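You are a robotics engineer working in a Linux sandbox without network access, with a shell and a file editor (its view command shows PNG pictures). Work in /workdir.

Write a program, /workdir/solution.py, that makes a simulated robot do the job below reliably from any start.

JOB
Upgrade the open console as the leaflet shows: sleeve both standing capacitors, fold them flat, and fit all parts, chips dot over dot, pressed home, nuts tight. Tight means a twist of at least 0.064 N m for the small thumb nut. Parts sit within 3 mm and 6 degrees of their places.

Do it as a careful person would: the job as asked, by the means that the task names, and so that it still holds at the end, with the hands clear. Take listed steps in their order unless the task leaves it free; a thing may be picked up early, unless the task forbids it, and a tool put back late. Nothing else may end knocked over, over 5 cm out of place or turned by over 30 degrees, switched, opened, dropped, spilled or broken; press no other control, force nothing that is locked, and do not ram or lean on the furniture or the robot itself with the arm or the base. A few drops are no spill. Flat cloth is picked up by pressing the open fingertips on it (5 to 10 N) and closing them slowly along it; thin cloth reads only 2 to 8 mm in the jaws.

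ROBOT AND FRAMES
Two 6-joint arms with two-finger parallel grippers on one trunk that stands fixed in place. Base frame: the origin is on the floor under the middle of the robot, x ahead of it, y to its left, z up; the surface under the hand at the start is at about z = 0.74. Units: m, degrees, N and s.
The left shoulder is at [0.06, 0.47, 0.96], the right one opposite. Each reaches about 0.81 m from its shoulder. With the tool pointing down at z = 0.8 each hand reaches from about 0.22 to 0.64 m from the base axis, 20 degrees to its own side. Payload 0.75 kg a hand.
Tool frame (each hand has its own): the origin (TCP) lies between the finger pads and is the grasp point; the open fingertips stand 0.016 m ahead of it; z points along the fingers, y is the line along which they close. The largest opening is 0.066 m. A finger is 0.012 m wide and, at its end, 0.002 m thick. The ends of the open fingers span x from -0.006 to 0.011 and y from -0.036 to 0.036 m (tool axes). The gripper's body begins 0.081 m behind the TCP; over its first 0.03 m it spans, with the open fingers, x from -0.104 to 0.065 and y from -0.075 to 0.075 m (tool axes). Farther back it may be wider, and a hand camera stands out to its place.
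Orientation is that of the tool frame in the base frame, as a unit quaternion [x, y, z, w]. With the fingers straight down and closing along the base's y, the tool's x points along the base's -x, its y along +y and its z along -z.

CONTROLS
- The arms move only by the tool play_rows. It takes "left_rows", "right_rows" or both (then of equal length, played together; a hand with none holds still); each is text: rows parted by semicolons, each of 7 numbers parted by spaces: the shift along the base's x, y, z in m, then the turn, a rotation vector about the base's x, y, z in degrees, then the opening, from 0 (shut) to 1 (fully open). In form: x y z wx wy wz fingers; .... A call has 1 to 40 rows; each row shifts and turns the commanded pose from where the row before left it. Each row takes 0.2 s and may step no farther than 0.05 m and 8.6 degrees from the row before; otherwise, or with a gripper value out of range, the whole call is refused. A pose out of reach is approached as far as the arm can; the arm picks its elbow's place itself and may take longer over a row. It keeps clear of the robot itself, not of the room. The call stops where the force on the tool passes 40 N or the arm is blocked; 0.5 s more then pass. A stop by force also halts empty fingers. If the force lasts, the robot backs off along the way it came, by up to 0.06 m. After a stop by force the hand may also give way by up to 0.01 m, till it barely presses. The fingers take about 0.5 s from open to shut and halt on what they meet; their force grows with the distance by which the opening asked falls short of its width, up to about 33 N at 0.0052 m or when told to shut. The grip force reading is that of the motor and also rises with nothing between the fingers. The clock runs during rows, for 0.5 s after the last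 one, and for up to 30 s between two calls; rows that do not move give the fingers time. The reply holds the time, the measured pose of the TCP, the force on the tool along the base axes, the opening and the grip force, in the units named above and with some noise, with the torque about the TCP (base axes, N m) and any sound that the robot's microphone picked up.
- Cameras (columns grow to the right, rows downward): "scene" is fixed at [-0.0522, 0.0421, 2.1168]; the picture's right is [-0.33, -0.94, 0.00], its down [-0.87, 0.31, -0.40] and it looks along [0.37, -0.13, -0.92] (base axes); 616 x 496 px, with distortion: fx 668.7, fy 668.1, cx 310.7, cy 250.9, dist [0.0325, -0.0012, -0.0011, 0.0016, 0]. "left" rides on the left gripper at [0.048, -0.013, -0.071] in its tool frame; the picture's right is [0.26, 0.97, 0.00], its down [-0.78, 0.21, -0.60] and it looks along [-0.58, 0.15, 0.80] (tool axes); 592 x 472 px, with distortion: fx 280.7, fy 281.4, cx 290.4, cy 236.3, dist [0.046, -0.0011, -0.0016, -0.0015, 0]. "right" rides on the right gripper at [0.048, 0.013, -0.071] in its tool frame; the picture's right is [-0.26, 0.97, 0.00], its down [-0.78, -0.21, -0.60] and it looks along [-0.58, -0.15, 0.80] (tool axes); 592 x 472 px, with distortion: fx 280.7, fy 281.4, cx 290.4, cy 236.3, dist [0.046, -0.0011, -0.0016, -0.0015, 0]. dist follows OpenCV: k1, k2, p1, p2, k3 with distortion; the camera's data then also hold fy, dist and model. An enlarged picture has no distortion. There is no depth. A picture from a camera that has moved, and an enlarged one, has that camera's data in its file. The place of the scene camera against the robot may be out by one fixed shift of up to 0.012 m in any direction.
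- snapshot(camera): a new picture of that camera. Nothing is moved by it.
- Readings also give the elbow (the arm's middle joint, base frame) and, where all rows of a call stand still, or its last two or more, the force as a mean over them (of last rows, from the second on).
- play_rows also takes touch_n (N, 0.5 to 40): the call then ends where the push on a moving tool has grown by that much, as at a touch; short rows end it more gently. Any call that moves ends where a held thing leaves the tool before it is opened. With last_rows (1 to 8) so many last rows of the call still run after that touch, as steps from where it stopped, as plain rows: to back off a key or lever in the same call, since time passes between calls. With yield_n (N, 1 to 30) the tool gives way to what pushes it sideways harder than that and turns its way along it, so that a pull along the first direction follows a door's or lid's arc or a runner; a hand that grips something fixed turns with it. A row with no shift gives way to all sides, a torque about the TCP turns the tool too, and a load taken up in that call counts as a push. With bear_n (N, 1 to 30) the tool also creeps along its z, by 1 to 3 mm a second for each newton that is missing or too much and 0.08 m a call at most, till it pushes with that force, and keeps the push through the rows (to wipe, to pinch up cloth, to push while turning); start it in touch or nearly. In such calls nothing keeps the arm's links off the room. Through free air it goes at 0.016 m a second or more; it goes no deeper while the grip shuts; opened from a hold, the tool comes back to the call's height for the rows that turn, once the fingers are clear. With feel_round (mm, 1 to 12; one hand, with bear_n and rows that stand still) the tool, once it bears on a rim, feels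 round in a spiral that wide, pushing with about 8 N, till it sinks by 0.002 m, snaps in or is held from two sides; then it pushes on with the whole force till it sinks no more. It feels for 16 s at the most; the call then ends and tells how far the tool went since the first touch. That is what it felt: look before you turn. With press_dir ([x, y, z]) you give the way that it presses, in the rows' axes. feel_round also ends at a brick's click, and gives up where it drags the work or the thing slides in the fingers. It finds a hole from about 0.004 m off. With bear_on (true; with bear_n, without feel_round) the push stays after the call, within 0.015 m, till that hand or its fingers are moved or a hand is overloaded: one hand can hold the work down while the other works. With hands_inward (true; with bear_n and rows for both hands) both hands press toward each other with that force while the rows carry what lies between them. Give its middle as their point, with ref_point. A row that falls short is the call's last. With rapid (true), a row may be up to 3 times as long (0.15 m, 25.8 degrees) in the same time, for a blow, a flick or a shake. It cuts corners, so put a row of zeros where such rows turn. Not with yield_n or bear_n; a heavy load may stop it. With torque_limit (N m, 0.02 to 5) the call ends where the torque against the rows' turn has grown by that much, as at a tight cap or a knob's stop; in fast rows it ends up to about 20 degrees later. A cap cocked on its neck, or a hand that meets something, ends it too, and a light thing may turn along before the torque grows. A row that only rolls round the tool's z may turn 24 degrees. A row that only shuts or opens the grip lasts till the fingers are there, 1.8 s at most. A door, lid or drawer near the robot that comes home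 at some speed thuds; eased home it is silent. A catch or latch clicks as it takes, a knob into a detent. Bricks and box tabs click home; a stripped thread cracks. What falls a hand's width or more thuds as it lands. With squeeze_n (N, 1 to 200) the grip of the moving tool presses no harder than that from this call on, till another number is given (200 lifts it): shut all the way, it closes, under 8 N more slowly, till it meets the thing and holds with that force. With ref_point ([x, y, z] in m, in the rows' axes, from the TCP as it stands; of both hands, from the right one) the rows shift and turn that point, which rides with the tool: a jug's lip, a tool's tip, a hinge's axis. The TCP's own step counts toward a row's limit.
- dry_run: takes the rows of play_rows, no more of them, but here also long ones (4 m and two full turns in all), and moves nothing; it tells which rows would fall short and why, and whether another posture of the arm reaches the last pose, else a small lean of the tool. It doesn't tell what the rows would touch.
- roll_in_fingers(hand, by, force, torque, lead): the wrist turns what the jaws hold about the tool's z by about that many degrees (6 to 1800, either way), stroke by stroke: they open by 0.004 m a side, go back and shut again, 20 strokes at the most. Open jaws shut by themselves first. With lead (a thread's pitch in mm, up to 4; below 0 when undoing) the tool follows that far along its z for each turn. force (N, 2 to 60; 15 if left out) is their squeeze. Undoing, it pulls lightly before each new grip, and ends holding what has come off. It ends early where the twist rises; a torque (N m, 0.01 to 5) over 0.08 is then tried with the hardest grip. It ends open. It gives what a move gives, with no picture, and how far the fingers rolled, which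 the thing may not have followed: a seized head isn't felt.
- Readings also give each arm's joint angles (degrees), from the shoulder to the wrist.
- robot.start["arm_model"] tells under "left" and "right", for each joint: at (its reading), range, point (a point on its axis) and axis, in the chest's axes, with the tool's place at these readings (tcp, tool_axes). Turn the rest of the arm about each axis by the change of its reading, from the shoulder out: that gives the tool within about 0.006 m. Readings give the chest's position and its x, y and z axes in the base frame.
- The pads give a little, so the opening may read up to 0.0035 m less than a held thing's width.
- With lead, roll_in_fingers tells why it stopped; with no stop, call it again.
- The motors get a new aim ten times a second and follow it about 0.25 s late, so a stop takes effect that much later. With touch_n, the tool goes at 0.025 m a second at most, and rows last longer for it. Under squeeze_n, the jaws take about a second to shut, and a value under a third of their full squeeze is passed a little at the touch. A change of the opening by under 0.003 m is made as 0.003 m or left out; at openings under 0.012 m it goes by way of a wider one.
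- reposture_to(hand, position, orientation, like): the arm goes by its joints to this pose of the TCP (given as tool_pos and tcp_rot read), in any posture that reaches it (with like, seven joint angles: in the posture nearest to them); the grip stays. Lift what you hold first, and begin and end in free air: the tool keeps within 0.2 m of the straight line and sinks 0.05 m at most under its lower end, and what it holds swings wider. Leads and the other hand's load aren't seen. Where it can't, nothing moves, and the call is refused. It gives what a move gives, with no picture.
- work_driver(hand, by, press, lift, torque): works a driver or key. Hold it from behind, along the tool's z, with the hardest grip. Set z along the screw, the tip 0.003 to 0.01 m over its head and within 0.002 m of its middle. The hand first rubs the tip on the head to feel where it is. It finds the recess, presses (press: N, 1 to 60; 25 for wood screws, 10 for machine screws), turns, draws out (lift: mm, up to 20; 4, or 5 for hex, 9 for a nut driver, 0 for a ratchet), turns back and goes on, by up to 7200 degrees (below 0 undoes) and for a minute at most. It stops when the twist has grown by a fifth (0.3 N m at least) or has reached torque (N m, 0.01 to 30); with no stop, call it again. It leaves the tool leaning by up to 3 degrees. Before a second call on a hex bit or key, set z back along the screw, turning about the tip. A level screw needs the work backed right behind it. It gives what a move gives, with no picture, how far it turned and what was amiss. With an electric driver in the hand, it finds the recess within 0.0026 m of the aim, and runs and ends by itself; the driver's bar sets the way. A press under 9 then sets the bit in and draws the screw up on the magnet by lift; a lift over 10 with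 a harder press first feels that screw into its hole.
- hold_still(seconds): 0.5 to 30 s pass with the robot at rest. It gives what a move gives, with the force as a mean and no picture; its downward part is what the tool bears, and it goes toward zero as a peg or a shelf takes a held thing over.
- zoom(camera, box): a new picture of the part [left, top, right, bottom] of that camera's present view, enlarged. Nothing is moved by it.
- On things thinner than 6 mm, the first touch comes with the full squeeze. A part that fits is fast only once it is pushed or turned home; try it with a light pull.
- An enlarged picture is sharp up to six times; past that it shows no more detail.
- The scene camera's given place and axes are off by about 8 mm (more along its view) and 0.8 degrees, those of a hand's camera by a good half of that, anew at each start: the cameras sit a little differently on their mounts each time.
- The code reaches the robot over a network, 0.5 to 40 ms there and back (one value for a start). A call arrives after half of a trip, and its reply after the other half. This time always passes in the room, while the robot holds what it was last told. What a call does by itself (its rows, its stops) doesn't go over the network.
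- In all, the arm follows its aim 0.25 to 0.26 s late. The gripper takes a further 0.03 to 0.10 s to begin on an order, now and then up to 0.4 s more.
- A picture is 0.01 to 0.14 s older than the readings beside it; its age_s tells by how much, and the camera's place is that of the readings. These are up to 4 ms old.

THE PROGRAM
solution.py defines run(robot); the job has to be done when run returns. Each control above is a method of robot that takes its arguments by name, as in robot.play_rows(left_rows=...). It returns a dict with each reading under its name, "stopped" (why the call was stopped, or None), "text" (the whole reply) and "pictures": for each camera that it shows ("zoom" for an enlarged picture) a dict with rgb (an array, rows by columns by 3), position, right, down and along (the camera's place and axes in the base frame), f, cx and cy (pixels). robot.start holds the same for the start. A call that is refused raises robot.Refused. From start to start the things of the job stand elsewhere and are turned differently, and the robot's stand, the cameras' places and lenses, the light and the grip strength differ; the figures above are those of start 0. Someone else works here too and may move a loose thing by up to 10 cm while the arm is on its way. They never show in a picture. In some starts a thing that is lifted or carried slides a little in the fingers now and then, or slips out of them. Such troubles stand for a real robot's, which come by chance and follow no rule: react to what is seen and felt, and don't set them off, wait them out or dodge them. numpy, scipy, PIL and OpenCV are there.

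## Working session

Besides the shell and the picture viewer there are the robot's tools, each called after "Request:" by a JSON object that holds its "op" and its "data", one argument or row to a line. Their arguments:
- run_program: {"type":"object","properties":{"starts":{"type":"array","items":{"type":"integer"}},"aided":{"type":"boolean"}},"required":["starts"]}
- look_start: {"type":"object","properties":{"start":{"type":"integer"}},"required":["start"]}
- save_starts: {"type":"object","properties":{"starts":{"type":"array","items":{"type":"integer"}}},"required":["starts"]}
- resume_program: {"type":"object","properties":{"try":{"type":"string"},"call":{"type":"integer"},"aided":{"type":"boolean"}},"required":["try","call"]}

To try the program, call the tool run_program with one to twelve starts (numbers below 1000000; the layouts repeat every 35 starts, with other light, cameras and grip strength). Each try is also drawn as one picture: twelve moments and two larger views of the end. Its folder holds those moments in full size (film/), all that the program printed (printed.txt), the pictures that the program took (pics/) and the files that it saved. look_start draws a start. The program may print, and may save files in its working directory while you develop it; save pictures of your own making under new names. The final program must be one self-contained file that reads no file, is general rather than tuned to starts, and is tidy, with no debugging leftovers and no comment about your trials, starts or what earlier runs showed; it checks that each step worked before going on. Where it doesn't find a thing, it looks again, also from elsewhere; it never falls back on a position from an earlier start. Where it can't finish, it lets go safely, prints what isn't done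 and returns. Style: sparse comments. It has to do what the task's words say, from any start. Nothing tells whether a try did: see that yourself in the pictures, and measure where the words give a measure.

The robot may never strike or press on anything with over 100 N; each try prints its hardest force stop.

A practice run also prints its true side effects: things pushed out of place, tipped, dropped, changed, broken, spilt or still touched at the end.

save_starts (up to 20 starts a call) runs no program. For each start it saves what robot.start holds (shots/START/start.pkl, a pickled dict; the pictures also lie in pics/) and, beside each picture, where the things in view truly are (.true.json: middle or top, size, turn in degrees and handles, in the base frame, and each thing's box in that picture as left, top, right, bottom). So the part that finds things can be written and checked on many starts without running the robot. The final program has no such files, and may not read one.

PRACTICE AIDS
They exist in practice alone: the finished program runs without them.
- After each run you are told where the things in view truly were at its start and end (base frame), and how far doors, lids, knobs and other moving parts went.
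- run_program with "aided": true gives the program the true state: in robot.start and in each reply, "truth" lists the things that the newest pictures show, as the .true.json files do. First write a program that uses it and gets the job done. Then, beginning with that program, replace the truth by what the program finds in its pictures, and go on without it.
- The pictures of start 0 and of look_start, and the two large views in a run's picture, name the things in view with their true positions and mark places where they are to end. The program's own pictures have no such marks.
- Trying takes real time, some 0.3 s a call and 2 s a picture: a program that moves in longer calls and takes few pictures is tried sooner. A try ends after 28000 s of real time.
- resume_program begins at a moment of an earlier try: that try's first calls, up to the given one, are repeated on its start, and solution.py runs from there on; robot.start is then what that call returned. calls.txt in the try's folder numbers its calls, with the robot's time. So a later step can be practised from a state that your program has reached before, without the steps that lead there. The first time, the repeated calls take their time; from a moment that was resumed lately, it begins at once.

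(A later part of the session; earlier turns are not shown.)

```bash
cd /workdir; wc -l src/*.py dev/exp4.py; cat src/i_hands.py; cat dev/exp4.py
```

```text
    78 src/a_base.py
   364 src/b_shape.py
    39 src/c_hand.py
   223 src/c_models.py
   324 src/d_arm.py
   135 src/e_room.py
   183 src/f_bench.py
   279 src/g_paint.py
   167 src/g_sight.py
   143 src/h_plan.py
   202 src/i_hands.py
   108 dev/exp4.py
  2245 total
from h_plan import *


# ---------------------------------------------------------------- handling

def about_middle(kind, M, mm, degrees):
    """A prior on a part's pose from doubts along the world's axes, about its middle."""
    return carried(stiffness(mm, degrees), inv(shift(apply(M, kind.middle))) @ M)


def load_points(kind, held):
    return apply(held, lattice(kind.outer.min(0), kind.outer.max(0), 12))


class Hands(Eyes):
    def refit(self, arm, part, radius, prior):
        kind = part.kind
        view = arm.look_at(part.middle, 2 * kind.radius + 2 * radius + 4)
        fit = track(kind.shape, view, part.pose, radius, prior, grain=0.4)
        spy.log('refit', kind.name, fit.score, fit.seen, untwist(inv(part.pose) @ fit.pose) / [1, 1, 1, DEG, DEG, DEG]); spy.show(view, 'refit', (kind.shape, fit.pose))  #dev
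        return fit

    def descend(self, arm, M, rises, tolerance=0.7):
        """Comes down to M by way of the given heights, trimming the aim at each."""
        for rise in rises:
            goal = shift(0, 0, rise) @ M
            for _ in range(3):
                arm.line(goal, learn=0.0)
                miss = apply(arm.tool, TIP_MIDDLE) - apply(goal, TIP_MIDDLE)
                spy.log('descend', rise, miss)  #dev
                if norm(miss[:2]) < tolerance + 0.12 * max(rise, 0) or rise < 2:
                    break
            if rise > 2:
                arm.correct(0.55, rest=0)
        return miss

    def pick(self, part, move):
        arm, kind = move.arm, part.kind
        self.clear_for(arm)
        part.pose = part.pose @ move.like
        arm.opening = min(move.width + 24, JAWS)
        travel(arm, arm.solve(shift(0, 0, 28) @ part.pose @ move.hold), self.terrain())
        fit = self.refit(arm, part, 12, about_middle(kind, part.pose, (6, 6, 1.2), (1, 1, 3)))
        if fit.score < 0.3:
            raise Trouble(f'the {kind.name} is not where it was')
        part.pose = fit.pose
        tips = apply(part.pose @ move.hold, TIP_MIDDLE)[2]
        rise = np.clip(apply(part.pose, kind.outer)[:, 2].max() + 7 - tips, 9, 22)
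        arm.line(shift(0, 0, rise) @ part.pose @ move.hold)
        part.pose = self.refit(arm, part, 3, about_middle(kind, part.pose, (2, 2, 0.8), (0.7, 0.7, 2))).pose
        arm.opening = move.openings[0]
        grasp = part.pose @ move.hold
        room = self.terrain([part]).tip_room(grasp[None], arm.opening)[0]
        depth = -max(room, 0) - 1.5 if room < 1.3 else 0
        miss = self.descend(arm, grasp, (rise - 3, 3, depth), 0.25 * (arm.opening - move.width))
        if miss[2] > 1.2 - depth:
            arm.line(shift(0, 0, depth - min(miss[2], 3)) @ grasp, learn=None)
        spy.log('at grasp', room, apply(arm.tool, TIP_MIDDLE) - apply(grasp, TIP_MIDDLE))  #dev
        held = inv(arm.tool) @ part.pose
        arm.grip(0, kind.squeeze)
        arm.send([], rest=3)
        spy.log('gripped', arm.gap, move.width, arm.reply[arm.side + '_gripper_force'])  #dev
        middle = apply(held, kind.middle)
        across = held[:3, move.axis] * np.sign(held[1, move.axis])
        arm.held = arm.taken = shift(middle * [1, 0, 1]) @ pose(swing(across, EY)) @ shift(-middle) @ held
        arm.line(shift(0, 0, 28) @ arm.tool, learn=None)
        spy.log('lifted', arm.gap)  #dev
        if abs(arm.gap - move.width) > 3:
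            raise Trouble(f'the {kind.name} was not caught')

    def hover(self, arm, part, M):
        """Carries the part to a pose in the air and sees how it sits in the fingers."""
        kind = part.kind
        travel(arm, arm.solve(M @ inv(arm.held)), self.terrain([part]), load_points(kind, arm.held))
        view = arm.look_at(apply(arm.tool @ arm.held, kind.middle), 2 * kind.radius + 10)
        fit = self.see_held(arm, part, view, 3)
        spy.show(view, 'held', (kind.shape, fit.pose))  #dev

    def let_go(self, arm, part, move):
        arm.relax()
        part.pose = arm.tool @ arm.held
        arm.grip(move.openings[1])
        arm.send([], rest=2)
        tips = apply(arm.tool, TIP_MIDDLE)[2]
        arm.line(shift(0, 0, np.clip(apply(part.pose, part.kind.outer)[:, 2].max() + 12 - tips, 16, 28)) @ arm.tool, learn=None)
        arm.grip(move.width + 24)

    def set_down(self, part, move):
        arm, kind = move.arm, part.kind
        self.hover(arm, part, shift(0, 0, 24) @ move.target)
        self.descend(arm, move.target @ inv(arm.held), (10, 3, -1.5), 2)
        self.let_go(arm, part, move)
        part.pose = shift(0, 0, apply(move.target, kind.middle)[2] - part.middle[2]) @ part.pose
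        fit = self.refit(arm, part, 8, about_middle(kind, part.pose, (4, 4, 1), (4, 4, 6)))
        part.pose = fit.pose

    def feel_in(self, arm, tool_at, start, rest, sways=3):
        """Lowers the tool till it bears, and feels round if that is above rest; returns the height reached.

        tool_at(height) gives the tool's pose.
        """
        def height():
            return (apply(arm.tool, TIP_MIDDLE) - apply(tool_at(0), TIP_MIDDLE))[2]

        self.descend(arm, tool_at(start - 2.5), (2.5,), 0.2)
        aim, pushed, tries = start, 0.0, 0
        while height() > rest - 4:
            before = height()
            if pushed < 3.8 + tries:
                step = 2 if before > start - 7 or before < rest + 4 or pushed else 4
                aim -= step
                arm.line(tool_at(aim), learn=None if pushed or before < rest + 3 else 0.0)
                fall = before - height()
                pushed = 0.0 if fall > 0.6 * step and (not pushed or fall > 2) else max(pushed + step - fall, 0)
                spy.log('feel', aim, apply(arm.tool, TIP_MIDDLE) - apply(tool_at(0), TIP_MIDDLE), pushed, arm.force[2])  #dev
            elif before < rest + 1.4 or tries == sways:
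                break
            else:
                tries += 1
                arm.sway(1 + tries)
                pushed = max(pushed - before + height(), 0)
                spy.log('wiggle', tries, aim, height())  #dev
        return height()

    def offer(self, part, move, entry, rest):
        """Lines the held part up over its seat and lowers it in."""
        arm, kind = move.arm, part.kind
        seat = inv(self.console) @ move.target

        def tool_at(height):
            return self.console @ shift(0, 0, height) @ seat @ inv(arm.held)

        self.hover(arm, part, self.console @ shift(0, 0, entry + 16) @ seat)
        for height in (entry + 9, entry + 5):
            view = arm.look_at(apply(self.console @ seat, kind.middle), 130)
            fit = self.see_held(arm, part, view)
            board = self.see_console(arm, view, [(kind.shape, fit.pose)])
            spy.show(view, 'both', (self.board(), board.pose), (kind.shape, fit.pose))  #dev
            if board.score > 0.5:
                at = apply(board.pose @ seat, kind.middle)
                self.set_console(board.pose)
                self.console = shift(at - apply(self.console @ seat, kind.middle)) @ self.console
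            arm.line(tool_at(height))
        return self.feel_in(arm, tool_at, entry + 2.5, rest), seat

    def upright_at(self, point, across=None, leans=(0, 8, 16, 24, 32, 40), gap=0.0, without=()):
        """The arm and the pose that best bring the fingertips to a point, closing along a given line if there is one."""
        R = hand_turns(leans, rolls=24)
        tools, land, best = poses(R, point - R @ TIP_MIDDLE), self.terrain(without), (np.inf, None, None)
        for arm in self.arms:
            cost = hand_cost(arm, tools, land, gap, lean_cost=1.5) + 0.1 * effort(np.nan_to_num(arm.solve(tools)), arm.goal)
            if across is not None:
                cost += 4 * (1 - np.abs(R[:, :, 1] @ across))
            if cost.min() < best[0]:
                best = cost.min(), arm, tools[np.argmin(cost)]
        if best[1] is None:
            raise Trouble('out of reach')
        return best[1:]

    def fold(self, k):
        """Pushes a capacitor over along its arc with the shut fingers."""
        def tip(a, clear):
            return apply(self.console @ pose(rot(EX, a * DEG), (*CAPACITORS[k], CAP_PIVOT)), [0, 4.3 + clear, 18])

        arm, M = self.upright_at(tip(45, 1), self.console[:3, 1])
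        self.clear_for(arm)

        def tool_at(point):
            return pose(M[:3, :3], point - M[:3, :3] @ TIP_MIDDLE)

        arm.opening = 30
        travel(arm, arm.solve(tool_at(tip(0, 13) + 30 * EZ)), self.terrain())
        view = arm.look_at(tip(45, 0), 130)
        board = self.see_console(arm, view)
        spy.show(view, 'fold', (self.board(), board.pose))  #dev
        if board.score > 0.5:
            self.set_console(board.pose)
        arm.opening = 0
        self.descend(arm, tool_at(tip(0, 13)), (14, 0), 1.5)
        arm.through(arm.solve(np.array([tool_at(tip(a, 2 - a / 45)) for a in range(0, 91, 6)])), learn=None)
        spy.log('folded', apply(arm.tool, TIP_MIDDLE) - tip(90, 0), arm.force)  #dev
        arm.line(tool_at(tip(90, -5)), learn=None)
        spy.log('folded', apply(arm.tool, TIP_MIDDLE) - tip(90, 0), arm.force)  #dev
        arm.line(tool_at(tip(90, 30)), learn=None)
        self.folded[k] = True
        return arm

    def see_held(self, arm, part, view, radius=1.5):
        kind, anchor = part.kind, arm.tool @ arm.taken
        prior = carried(stiffness((1, 0.3, 0.8), (1, 4, 1.5)), shift(-TIP_MIDDLE) @ arm.taken)
        M = arm.tool @ arm.held
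        M = Matcher(view, 0.35 * view.f / 90).match(kind.shape, M, radius, False)[1]
        fit = fit_edges(kind.shape, view, M, 0.8 * view.f / 90, prior, anchor)
        spy.log('held', fit.score, fit.seen, untwist(inv(shift(TIP_MIDDLE)) @ inv(arm.tool) @ fit.pose @ inv(arm.taken) @ shift(TIP_MIDDLE)) / [1, 1, 1, DEG, DEG, DEG])  #dev
        if fit.score > 0.4:
            arm.held = inv(arm.tool) @ fit.pose
        return fit

    def see_console(self, arm, view, screens=(), radius=5):
        fit = track(self.board(), view, self.console, radius, stiffness(4, 1), screens=screens, grain=0.5)
        spy.log('console', fit.score, fit.seen, untwist(inv(self.console) @ fit.pose) / [1, 1, 1, DEG, DEG, DEG])  #dev
        return fit
from exp2 import *
ENTRY={SLEEVE:(30,0),BOOT:(4,1),MEMORY:(4,1),GRAPHICS:(4,1),SPACER:(19,0),CARD:(9,1),NUT:(6,4),LID:(9,1),SINK:(17,0),JACK:(7,1),GUIDE:(15,0)}
def setup(robot):
    n=int(os.getcwd().split('start')[-1]);o=offline(n%35)
    b=Hands(robot);b.prepare();spy.log('true console',o.console[:3,3],o.tray[:3,3]);b.survey()
    b.parts,b.surveyed=o.parts,True
    return b,n//35
def top_press(b,part,seat):
    kind=part.kind;top=kind.outer[:,2].max();P=apply(b.console@seat,[0,0,top])
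    across=b.console[:3,:3]@(unit(np.array([1,1,0.])) if kind is GUIDE else EX)
    arm,M=b.upright_at(P+EZ,across,without=[part]);b.clear_for(arm)
    gap={GUIDE:25,SINK:16}.get(kind,0);R=M[:3,:3]
    tip=TIP_MIDDLE+[np.clip(-R[2,0]/.06,-1,1)*4.5,0,0]
    at=lambda h:pose(R,apply(b.console@seat,[0,0,top+h])-R@tip)
    arm.opening=30;travel(arm,arm.solve(at(22)),b.terrain());v=arm.look_at(P,120)
    g=b.see_console(arm,v,[(kind.shape,part.pose)])
    if g.score>.5: b.set_console(g.pose)
    arm.grip(gap,200);b.descend(arm,at(0),(10,),1);b.feel_in(arm,at,5,0,0)
    z0=lambda:apply(inv(b.console@seat)@arm.tool,tip)-[0,0,top]
    spy.log('touch',arm.side,'lean',angle(R[:,2],-EZ)/DEG,z0(),arm.force,arm.q/DEG);arm.relax();arm.heard=[]
    try:
        for F in (10,18,25,31):
            arm.push([[0,0,-F]],rest=3);spy.log('top press',F,z0(),arm.force,arm.heard)
            if arm.heard: break
    except Trouble as t: spy.log('stop',t,z0(),text(arm.reply))
    arm.relax();arm.line(at(22),learn=None);arm.grip(45)
    return arm
def screw(b,arm,part,seat,var):
    z0=lambda: apply(inv(b.console@seat)@arm.tool,[0,0,TIP])
    tz=lambda: round(float(arm.torque@arm.chain.tool(arm.q)[:3,2]),3)
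    def see(tag):
        v=arm.look_at(apply(b.console@seat,NUT.middle),90);g=b.see_console(arm,v,[(NUT.shape,b.console@seat)])
        fs=[fit_edges(NUT.shape,v,g.pose@shift(0,0,h)@seat,6,stiffness((.2,.2,1.5),1)) for h in(0,2,4)];f=max(fs,key=lambda f:f.score)
        h=(inv(g.pose@seat)@f.pose)[2,3];spy.log('nut',f.score,h);spy.show(v,tag,(b.board(),g.pose),(NUT.shape,f.pose))
        if g.score>.5: b.set_console(g.pose)
        return h
    arm.relax();q0=arm.q.copy();R=arm.tool_at(np.r_[arm.q[:5],-150*DEG])[:3,:3]
    home=lambda: arm.solve(pose(R,apply(b.console@seat,[0,0,5])-R@[1,0,TIP]))
    def back(look):
        arm.opening=21;arm.goal=np.r_[home()[:5],arm.q[5]];arm.slack*=0;arm.send([arm.command()],rest=2)
        arm.roll(home(),(arm.goal[5]-150*DEG)/2);arm.correct(.6);a=z0();arm.roll(home(),-150*DEG);arm.correct(.6);spy.log('back',a,z0())
        h=see('open') if look else None
        for _ in range(2):
            if norm((arm.tool[:3,3]-arm.tool_at(home())[:3,3])*[1,1,.4])<1: break
            arm.roll(home(),-150*DEG);arm.correct(.6);spy.log('again',z0())
        return h
    spy.log('bear',z0(),arm.q/DEG,tz());h=4
    for k in range(12):
        try:
            arm.roll(arm.solve(shift(0,0,-2)@arm.tool) if k==0 else home(),150*DEG);spy.log('turn',k,z0(),'tz',tz(),'e5',(arm.goal-arm.q)[5]/DEG,arm.gap,text(arm.reply))
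        except Trouble as t: spy.log('stop',t,arm.q[5]/DEG,tz(),z0(),text(arm.reply))
        h=back(k==0 or h<1.8) or h-.58
        if h<.25: break
        arm.grip(0,15);arm.send([],rest=2);spy.log('shut',z0(),arm.gap)
    for k in range(2):
        arm.grip(0,200);arm.send([],rest=2);spy.log('shut hard',z0(),arm.gap)
        try:
            if var==0 and k==0:
                for a in range(-140,60,10):
                    arm.roll(home(),a*DEG,rest=2);t=[tz()]
                    for _ in range(2): arm.send([],rest=1);t.append(tz())
                    spy.log('step',a,np.mean(t),'e5',(arm.goal-arm.q)[5]/DEG,arm.gap,text(arm.reply))
                    if np.mean(t)>.17: break
            else:
                arm.roll(home(),100*DEG,pace=.8,torque_limit=.08);spy.log('no stop',z0(),tz(),arm.gap,text(arm.reply))
        except Trouble as t: spy.log('stop',t,arm.q[5]/DEG,tz(),z0(),arm.gap,text(arm.reply))
        back(True)
    if var:
        arm.roll(home(),0);arm.grip(0,200);arm.send([],rest=2)
        for a in range(-4,-50,-4):
            arm.roll(home(),a*DEG,rest=2);t=[tz()]
            for _ in range(2): arm.send([],rest=1);t.append(tz())
            spy.log('undo',a,np.mean(t),'e5',(arm.goal-arm.q)[5]/DEG,arm.gap,text(arm.reply))
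def fit_part(b,part,at,e):
    kind=part.kind
    if kind is SLEEVE: orient(b,part)
    for _ in range(5):
        m=plan(b,part,b.console@shift(at),lean_cost=2 if kind is NUT else .7)
        b.pick(part,m)
        if m.final: break
        b.set_down(part,m)
    arm=m.arm;arm.heard=[]
    left,seat=b.offer(part,m,*ENTRY[kind]);spy.log('left',kind.name,left)
    z0=lambda: apply(inv(b.console)@arm.tool@arm.held,kind.middle)-apply(seat,kind.middle)
    if kind is NUT: screw(b,arm,part,seat,e==6)
    if ENTRY[kind][1]==1:
        arm.grip(0,200);arm.relax()
        for F in (10,18,24):
            if not arm.heard: arm.push([[0,0,-F]],rest=3);spy.log('press',F,z0(),arm.force,arm.heard)
    b.let_go(arm,part,m)
    if kind is SLEEVE: arm.line(shift(0,0,8)@arm.tool)
    result(b,arm,part,seat)
    if kind in (BOOT,MEMORY,GRAPHICS,SINK,GUIDE) and not arm.heard and left<3:
        arm=top_press(b,part,seat);result(b,arm,part,seat)
def run(robot):
    robot=spy.start(robot)
    try:
        b,e=setup(robot)
        for i in {1:(),2:(2,3,4),3:(5,6,7,8),6:(5,6,7,8),4:(0,1),5:(12,14,2,3)}[e]:
            k,at=STEPS[i]
            P=sorted([p for p in b.parts if p.kind is k and p.seat is None and (p.t['tilt'] in(0,180) or k is SLEEVE)],key=lambda p:p.t['tilt'])
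            try:
                if P: fit_part(b,P[0],at,e)
            except Trouble as t:
                spy.log('TROUBLE',t)
                for a in b.arms: a.grip(min(a.gap+10,66))
        for a in b.arms: b.park(a)
    except Exception: spy.log(traceback.format_exc())
```

```bash
cd /workdir; cat src/g_sight.py; cat src/h_plan.py
```

```text
from g_paint import *


# ---------------------------------------------------------------- looking for parts

class Eyes(Bench):
    """Keeps clues to where parts lie, and shares the missing kinds out among them."""

    def __init__(self, robot):
        super().__init__(robot)
        self.clues, self.phantoms = [], []

    def clear_for(self, arm):
        for other in self.arms:
            if other is not arm and effort(other.q, self.parking(other)) > 12 * DEG:
                self.park(other)

    def look_down(self, point, distance, size, arms=None, whim=0.0):
        """A picture of a point from as nearly overhead as can be; whim is how far off that it may be by chance."""
        land, best = self.terrain(), (np.inf, None, None)
        wish = unit(np.r_[np.tan(whim) * unit(self.random.normal(size=2)), -1])
        for farther in (0, 40, 90):
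            for arm in arms or self.arms:
                q, rays = viewpoints(arm, point, distance + farther, land)
                cost = angle(rays, wish) + 0.1 * effort(q, arm.goal) + 0.1 * (effort(arm.q, self.parking(arm)) < 12 * DEG)
                if len(q) and cost.min() < best[0]:
                    best = cost.min(), arm, q[np.argmin(cost)]
            if best[0] < 50 * DEG:
                break
        _, arm, q = best
        if arm is None:
            return None
        self.clear_for(arm)
        arm.opening = JAWS
        travel(arm, q, land)
        return arm.look_at(point, size)

    def find_tray(self):
        """Finds the tray and the mat under it, from a picture of each end."""
        guess, views = shift(*(self.console[:2, 3] - [20, 0]), FLOOR), []
        for attempt in range(3):
            for arm, side in zip(self.arms, (-1, 1)):
                view = self.look_down(apply(guess, [0, 220 * side, 0]), 380, 480, [arm], 0.2 * attempt)
                views += [view] * (view is not None)
            starts = [shift(x, y, 0) @ guess for x in (-40, 0, 40) for y in (-40, 0, 40)]
            score, self.tray = best_in_views(TRAY, views[-2:], starts)
            if score > 0.4:
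                self.mat = best_in_views(MAT_EDGE, views[-2:], [self.tray])[1]
                spy.log('tray', score, untwist(self.tray), untwist(inv(self.tray) @ self.mat))  #dev
                return
        raise Trouble('the tray was not found')

    def wanted(self):
        kinds = [kind for kind, _ in STEPS]
        for part in self.fitted + [arm.load for arm in self.arms if arm.load]:
            kinds.remove(part.kind)
        return kinds

    def on_console(self, point):
        return bool(np.all(np.abs(apply(inv(self.console), point)[:2]) < [131, 86]))

    def ground(self, point):
        return np.r_[point[:2], FLOOR + PCB * self.on_console(point)]

    def sort_clues(self):
        self.loose = share_out(self.clues, self.wanted())
        self.clutter = [c for c in self.clues if c.likeness > 0.5 and all(overlap(c, p) < 0.2 for p in self.loose)]

    def forget(self, part):
        self.clues = [c for c in self.clues if overlap(c, part) < 0.2]
        self.sort_clues()

    def take_in(self, view, point, radius, studied=0):
        kinds = [kind for kind in KINDS if kind in self.wanted()]
        found = Sight(self, view, point).parts(kinds, point, radius, self.terrain(bare=True))
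        for clue in found:
            clue.studied = studied
            doubtful = self.on_console(clue.middle) or any(overlap(clue, p) > 0.5 for p in self.phantoms)
            if clue.likeness > 0.4 or not doubtful:
                self.clues.append(clue)
        self.sort_clues()
        spy.show(view, 'look', *[(p.kind.sketch, p.pose) for p in self.loose if p in found]); spy.state('look', point=point, radius=radius, tray=self.tray, mat=self.mat, console=self.console, seen=view.n)  #dev

    def scan(self, points, distance, radius, whim=0.0, until=None):
        """Looks round each point in turn, till there is a fair clue to the given kind."""
        for point in points:
            point = self.ground(point)
            view = self.look_down(point, distance, 2 * radius + 80, whim=whim)
            if view is not None:
                before = list(self.loose)
                self.take_in(view, point, radius)
                if any(p.kind is until and p.likeness > 0.35 and p not in before for p in self.loose):
                    return True
        return False

    def grid(self, xs, ys):
        return [apply(self.mat, [x, y, 0]) for row, y in enumerate(ys) for x in xs[::1 - 2 * (row % 2)]]

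    def survey(self):
        self.find_tray()
        views = [(point, self.look_down(point, 300, 245, [self.arms[int(point[1] > -10)]]))
                 for point in self.grid((-130, 0, 130), (375, 250, 125, 0, -125, -250, -375))]
        self.surveyed = True
        while views:
            point, view = views.pop()
            if view is not None:
                self.take_in(view, point, 80)
        spy.log('survey', *[f'\n    {p.kind.name} {p.middle} up {p.pose[2, 2]:.2f} worth {p.worth:.0f} like {p.likeness:.2f} {p.dotted}' for p in self.loose + self.clutter])  #dev

    def study(self, part):
        """Replaces the clues at a part's place by what a close picture shows."""
        point, radius = self.ground(part.middle), 24
        view = self.look_down(point, 170, 120, whim=0.25 * min(part.studied, 1))
        if view is None:
            part.studied += 1
            return
        self.clues = [c for c in self.clues if c is not part and (norm((c.middle - point)[:2]) > radius - 4 or in_view(view, c) < 0.8)]
        self.take_in(view, point, radius, part.studied + 1)
        spy.log('study', part.kind.name, point, *[f'{p.kind.name} {p.middle} up {p.pose[2, 2]:.2f} worth {p.worth:.0f} like {p.likeness:.2f} {p.dotted};' for p in self.loose if norm(p.middle - point) < 40])  #dev

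    def look_round(self, kind, point):
        """Looks for a part that has been moved or dropped near a point."""
        spy.log('look round', kind.name, point)  #dev
        if not self.scan([point], 330, 110, until=kind):
            self.scan([point + [x, y, 0] for x, y in ((-60, -60), (60, -60), (60, 60), (-60, 60))], 260, 70, 0.15, kind)

    def search(self, kind, attempt):
        """Looks over the whole bench again, in another way at each attempt."""
        spy.log('search', kind.name, attempt)  #dev
        strips = self.grid((-168,), np.arange(-210, 211, 70)) + self.grid((168,), np.arange(210, -211, -70))
        board = [apply(self.console, [x, y, 0]) for x, y in ((-85, -42), (0, -42), (85, -42), (85, 42), (0, 42), (-85, 42))]
        ways = [(self.grid((-150, -30, 90, 170), np.arange(-420, 421, 120)), 250, 70), (strips, 180, 42), (board, 200, 52),
                (self.grid((-140, 0, 140), np.arange(520, -521, -130)), 300, 80)]
        if kind in (SLEEVE, MEMORY, GRAPHICS, SINK):
            ways[:2] = ways[1::-1]
        self.scan(*ways[attempt % len(ways)], 0.1 + 0.05 * attempt, kind)

    def see_console(self, view, screens=(), near=None):
        """Measures the console in a picture; tells whether that went well."""
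        board = self.board()
        fit = track(board, view, self.console, 5, stiffness(4, 1), screens=screens, grain=0.5)
        if fit.score < 0.58:
            wide = track(board, view, self.console, 22, stiffness(10, 2), (-4, -2, 0, 2, 4), screens)
            fit = wide if wide.score > fit.score + 0.05 else fit
        spy.log('console', fit.score, fit.seen, untwist(inv(self.console) @ fit.pose) / [1, 1, 1, DEG, DEG, DEG])  #dev
        if fit.score > 0.48:
            self.set_console(fit.pose, near)
        return fit if fit.score > 0.48 else None

    def check_console(self):
        for attempt in range(3):
            view = self.look_down(apply(self.console, [0, 0, PCB]), 260, 260, whim=0.2 * attempt)
            if view is not None:
                rough = track(self.board(), view, self.console, 45, stiffness(20, 3), range(-12, 13, 3))
                if rough.score > 0.45:
                    self.set_console(rough.pose)
                    return self.see_console(view)


def best_in_views(shape, views, starts):
    """The level pose of a large shape that suits all the views best, and its score."""
    prior, best = stiffness((20, 20, 1), (0.3, 0.3, 1)), (0.0, starts[0])
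    for view in views:
        M = max((track(shape, view, M, 25, prior, grain=1.6) for M in starts), key=lambda f: f.score).pose
        fits = [fit_edges(shape, other, M, 10, prior) for other in views]
        best = max(best, (np.mean([f.score for f in fits]), blend(fits[0].pose, fits[-1].pose, 0.5)), key=lambda b: b[0])
    return best[0], level(best[1], FLOOR)
from g_sight import *


# ---------------------------------------------------------------- choosing how to hold a part

TIP_CORNERS = np.array([[x, y, TIP] for x in (-2, 8.8) for y in (0, 2)])
HAND_OUTLINE = np.concatenate([corners((-38, -75, -111), (38, 75, -79)), corners((-106, -24, -140), (-45, 24, -93)),
                               corners((38, -28, -95), (62, 28, -66)), corners((-42, -42, -240), (42, 42, -130))])
MARGINS = ((5.0, 0.0), (3.0, 0.25), (1.6, 0.7))


class NoHold(Trouble):
    """The fingers have no room at a part."""


def hand_cost(arm, tools, terrain, gap, rise=30.0, lean_cost=0.7):
    """How awkward each tool pose is, coming down from above; infinite where it can't be done."""
    cost = np.full(len(tools), np.inf)
    lean = np.arccos(np.clip(-tools[:, 2, 2], -1, 1))
    k = np.flatnonzero(lean < 72 * DEG)
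    q, raised = arm.solve(tools[k]), arm.solve(shift(0, 0, rise) @ tools[k])
    fine = arm.reaches(q, 0.5 * DEG) & arm.reaches(raised, 0.5 * DEG)
    k, q = k[fine], q[fine]
    fine = terrain.over(tools[k], HAND_OUTLINE, True) > 4
    k, q = k[fine], q[fine] / DEG
    room = terrain.body_room(tools[k], gap)
    strain = (np.maximum(56 - q[:, 2], 0) / 24) ** 2 + (np.maximum(np.abs(q[:, 3]) - 50, 0) / 60) ** 2
    strain += (np.maximum(32 - q[:, 4], 0) / 18) ** 2 + (np.maximum(np.abs(q[:, 5]) - 120, 0) / 80) ** 2
    cost[k] = np.where(room > 4, strain + lean_cost * (lean[k] / (45 * DEG)) ** 2 + 3 / np.maximum(room, 1), np.inf)
    return cost


class Chances:
    """The cost of each hold on a part at one pose, and which of its like poses and which opening that takes."""

    def __init__(self, arm, kind, M, terrain, seat=False, floor=None, lean_cost=0.7):
        G, poor, grips = kind.holds()
        widths = np.array([g.width for g in grips])
        likes = M @ kind.likes[::1 if floor is None or not kind.round else 2]
        self.pose, self.likes = M, likes
        self.cost = np.full(poor.shape, np.inf)
        self.like, self.margin = np.zeros(poor.shape, int), np.zeros(poor.shape)
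        for width in np.unique(widths):
            ways = np.flatnonzero((widths == width) & [g.fits or not seat for g in grips])
            tools = (likes[:, None] @ G[ways, 4]).reshape(-1, 4, 4)
            coarse = hand_cost(arm, tools, terrain, min(width + 10, JAWS), lean_cost=lean_cost)
            coarse = (coarse + 3 * np.abs(tools[:, 2, 1]) * kind.round).reshape(len(likes), -1)
            for rank in np.argsort(coarse, 0)[:1 if floor is not None else 10]:
                use = np.isfinite(coarse[rank, np.arange(len(ways))])
                if use.any():
                    self._weigh(ways[use], rank[use], coarse[rank[use], np.flatnonzero(use)], G, width, terrain, floor)

    def _weigh(self, ways, like, coarse, G, width, terrain, floor):
        tools = (self.likes[like][:, None] @ G[ways]).reshape(-1, 4, 4)
        if floor is not None:
            tips = np.concatenate(both_fingers(TIP_CORNERS, width + 10))
            rooms = [np.min(tools[:, 2, :3] @ tips.T, 1) + tools[:, 2, 3] - floor]
        else:
            swept = [terrain.tip_room(tools, min(width + 2 * m, JAWS)) for m in (0, 1.6, 3.2, 5, 6.6)]
            rooms = [np.min(swept[:n], 0) for n in (5, 4, 3)]
        for room, (margin, extra) in zip(rooms, MARGINS):
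            cost = np.where(room > -0.2, extra + 0.3 / (np.maximum(room, 0) + 0.7), np.inf).reshape(len(ways), -1)
            cost = cost + coarse[:, None]
            better = cost < self.cost[ways]
            for mine, new in ((self.cost, cost), (self.like, like[:, None]), (self.margin, margin)):
                mine[ways] = np.where(better, new, mine[ways])


class Move:
    """One hold on a part, from where it lies to its seat or to a free spot."""

    def __init__(self, arm, kind, start, end, index, final):
        G, _, grips = kind.holds()
        self.arm, self.hold, self.final = arm, G[index], final
        self.axis, self.width = grips[index[0]].axis, grips[index[0]].width
        self.like = inv(start.pose) @ start.likes[start.like[index]]
        self.target = end.likes[end.like[index]]
        self.openings = [min(self.width + 2 * c.margin[index], JAWS) for c in (start, end)]


def free_spots(terrain, mat, radius):
    """Level places with nothing near, and their heights."""
    grid = np.stack(np.meshgrid(np.arange(200, 640, 2.0), np.arange(-520, 440, 2.0), indexing='ij'), -1)
    height = terrain.height(grid)
    on_table = grid[..., 0] > mat[0, 3] - 186
    room = np.max([2 * cv2.distanceTransform(((height == z) & on_table).astype(np.uint8), cv2.DIST_L2, 5)
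                   for z in (FLOOR, TABLE)], 0)
    spots = []
    for wish in ((330, 0), (340, 130), (340, -140), (400, 230), (400, -260)):
        cost = norm(grid - wish) + 25 * (height == TABLE) + 4 * np.maximum(radius + 22 - room, 0)
        i, j = np.unravel_index(np.argmin(np.where(room > radius + 7, cost, np.inf)), cost.shape)
        if room[i, j] > radius + 7 and all(norm(grid[i, j] - s[:2]) > 30 for s in spots):
            spots.append(np.r_[grid[i, j], height[i, j]])
    return spots


def resting_places(bench, kind, terrain, headings=12):
    return [(pose(rot(EZ, turn * 2 * np.pi / headings), spot) @ rest, spot[2]) for spot in free_spots(terrain, bench.mat, kind.radius)
            for rest in kind.rests for turn in range(1 if kind.round and abs(rest[2, 2]) > 0.9 else headings)]


def place_for_load(bench, arm):
    """A pose on a free spot at which the part can be let go as it is held."""
    kind, terrain = arm.load.kind, bench.terrain()
    targets = np.array([M @ like for M, _ in resting_places(bench, kind, terrain, 24) for like in kind.likes]).reshape(-1, 4, 4)
    tools = targets @ inv(arm.held)
    cost = hand_cost(arm, tools, terrain, arm.gap + 8) + norm(tools[:, :3, 3] - arm.tips) / 500 - 0.3 * targets[:, 2, 2]
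    near = np.argsort(cost)[:300]
    cost = cost[near] + np.maximum(-terrain.tip_room(tools[near], arm.gap + 8), 0)
    if not np.isfinite(cost.min(initial=np.inf)):
        raise Trouble(f'no place for the {kind.name}')
    return targets[near[np.argmin(cost)]]


def plan(bench, part, seat, barred=()):
    """The first move of the cheapest way to the seat; with no seat, to a free spot, and chips face up."""
    kind, terrain = part.kind, bench.terrain([part])
    lean_cost = 2.0 if kind is NUT else 0.7
    G, poor, _ = kind.holds()
    starts = [Chances(arm, kind, part.pose, terrain) for arm in bench.arms]
    for start, arm in zip(starts, bench.arms):
        for side, tool in barred:
            near = np.einsum('ij,...ij', tool[:3, :3], start.likes[start.like][..., :3, :3] @ G[..., :3, :3]) > 2.9
            start.cost = start.cost + 1.5 * near * (side == arm.side)
    ends = [] if seat is None else [Chances(arm, kind, seat, terrain, True, lean_cost=lean_cost) for arm in bench.arms]
    choices = [(starts[a].cost + poor + end.cost, a, end, True) for a, end in enumerate(ends)]
    if min([c[0].min() for c in choices], default=np.inf) > 4.0:
        places = resting_places(bench, kind, bench.terrain() if seat is None and kind not in CHIPS else terrain)
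        stages = [[Chances(arm, kind, M, terrain, floor=floor) for arm in bench.arms] for M, floor in places]
        costs = np.array([[c.cost for c in stage] for stage in stages]).reshape(-1, 2, *poor.shape)
        direct = np.array([end.cost for end in ends]) if ends else np.inf
        left = np.array([0 if seat is None and (kind not in (*CHIPS, CARD) or M[2, 2] > 0.9) else np.inf for M, _ in places])
        for _ in range(3):
            onward = np.minimum(direct, np.min(costs + left[:, None, None, None], 0, initial=np.inf))
            left = np.minimum(left, 1.2 + np.min(costs + poor + onward, (1, 2, 3)))
        choices += [(starts[a].cost + poor + stage[a].cost + rest, a, stage[a], False)
                    for stage, rest in zip(stages, left) for a in (0, 1)]
    cost, a, end, final = min(choices, key=lambda c: c[0].min(), default=(np.array(np.inf), 0, None, False))
    if not np.isfinite(cost.min()):
        raise NoHold(f'no way to hold the {kind.name}')
    index = np.unravel_index(np.argmin(cost), cost.shape)
    spy.log('plan', kind.name, bench.arms[a].side, 'final' if final else 'stage', cost.min(), starts[a].cost[index], poor[index], end.cost[index], 'tip', apply(G[index], TIP_MIDDLE), 'z', G[index][:3, 2], 'y', G[index][:3, 1])  #dev
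    return Move(bench.arms[a], kind, starts[a], end, index, final)
```

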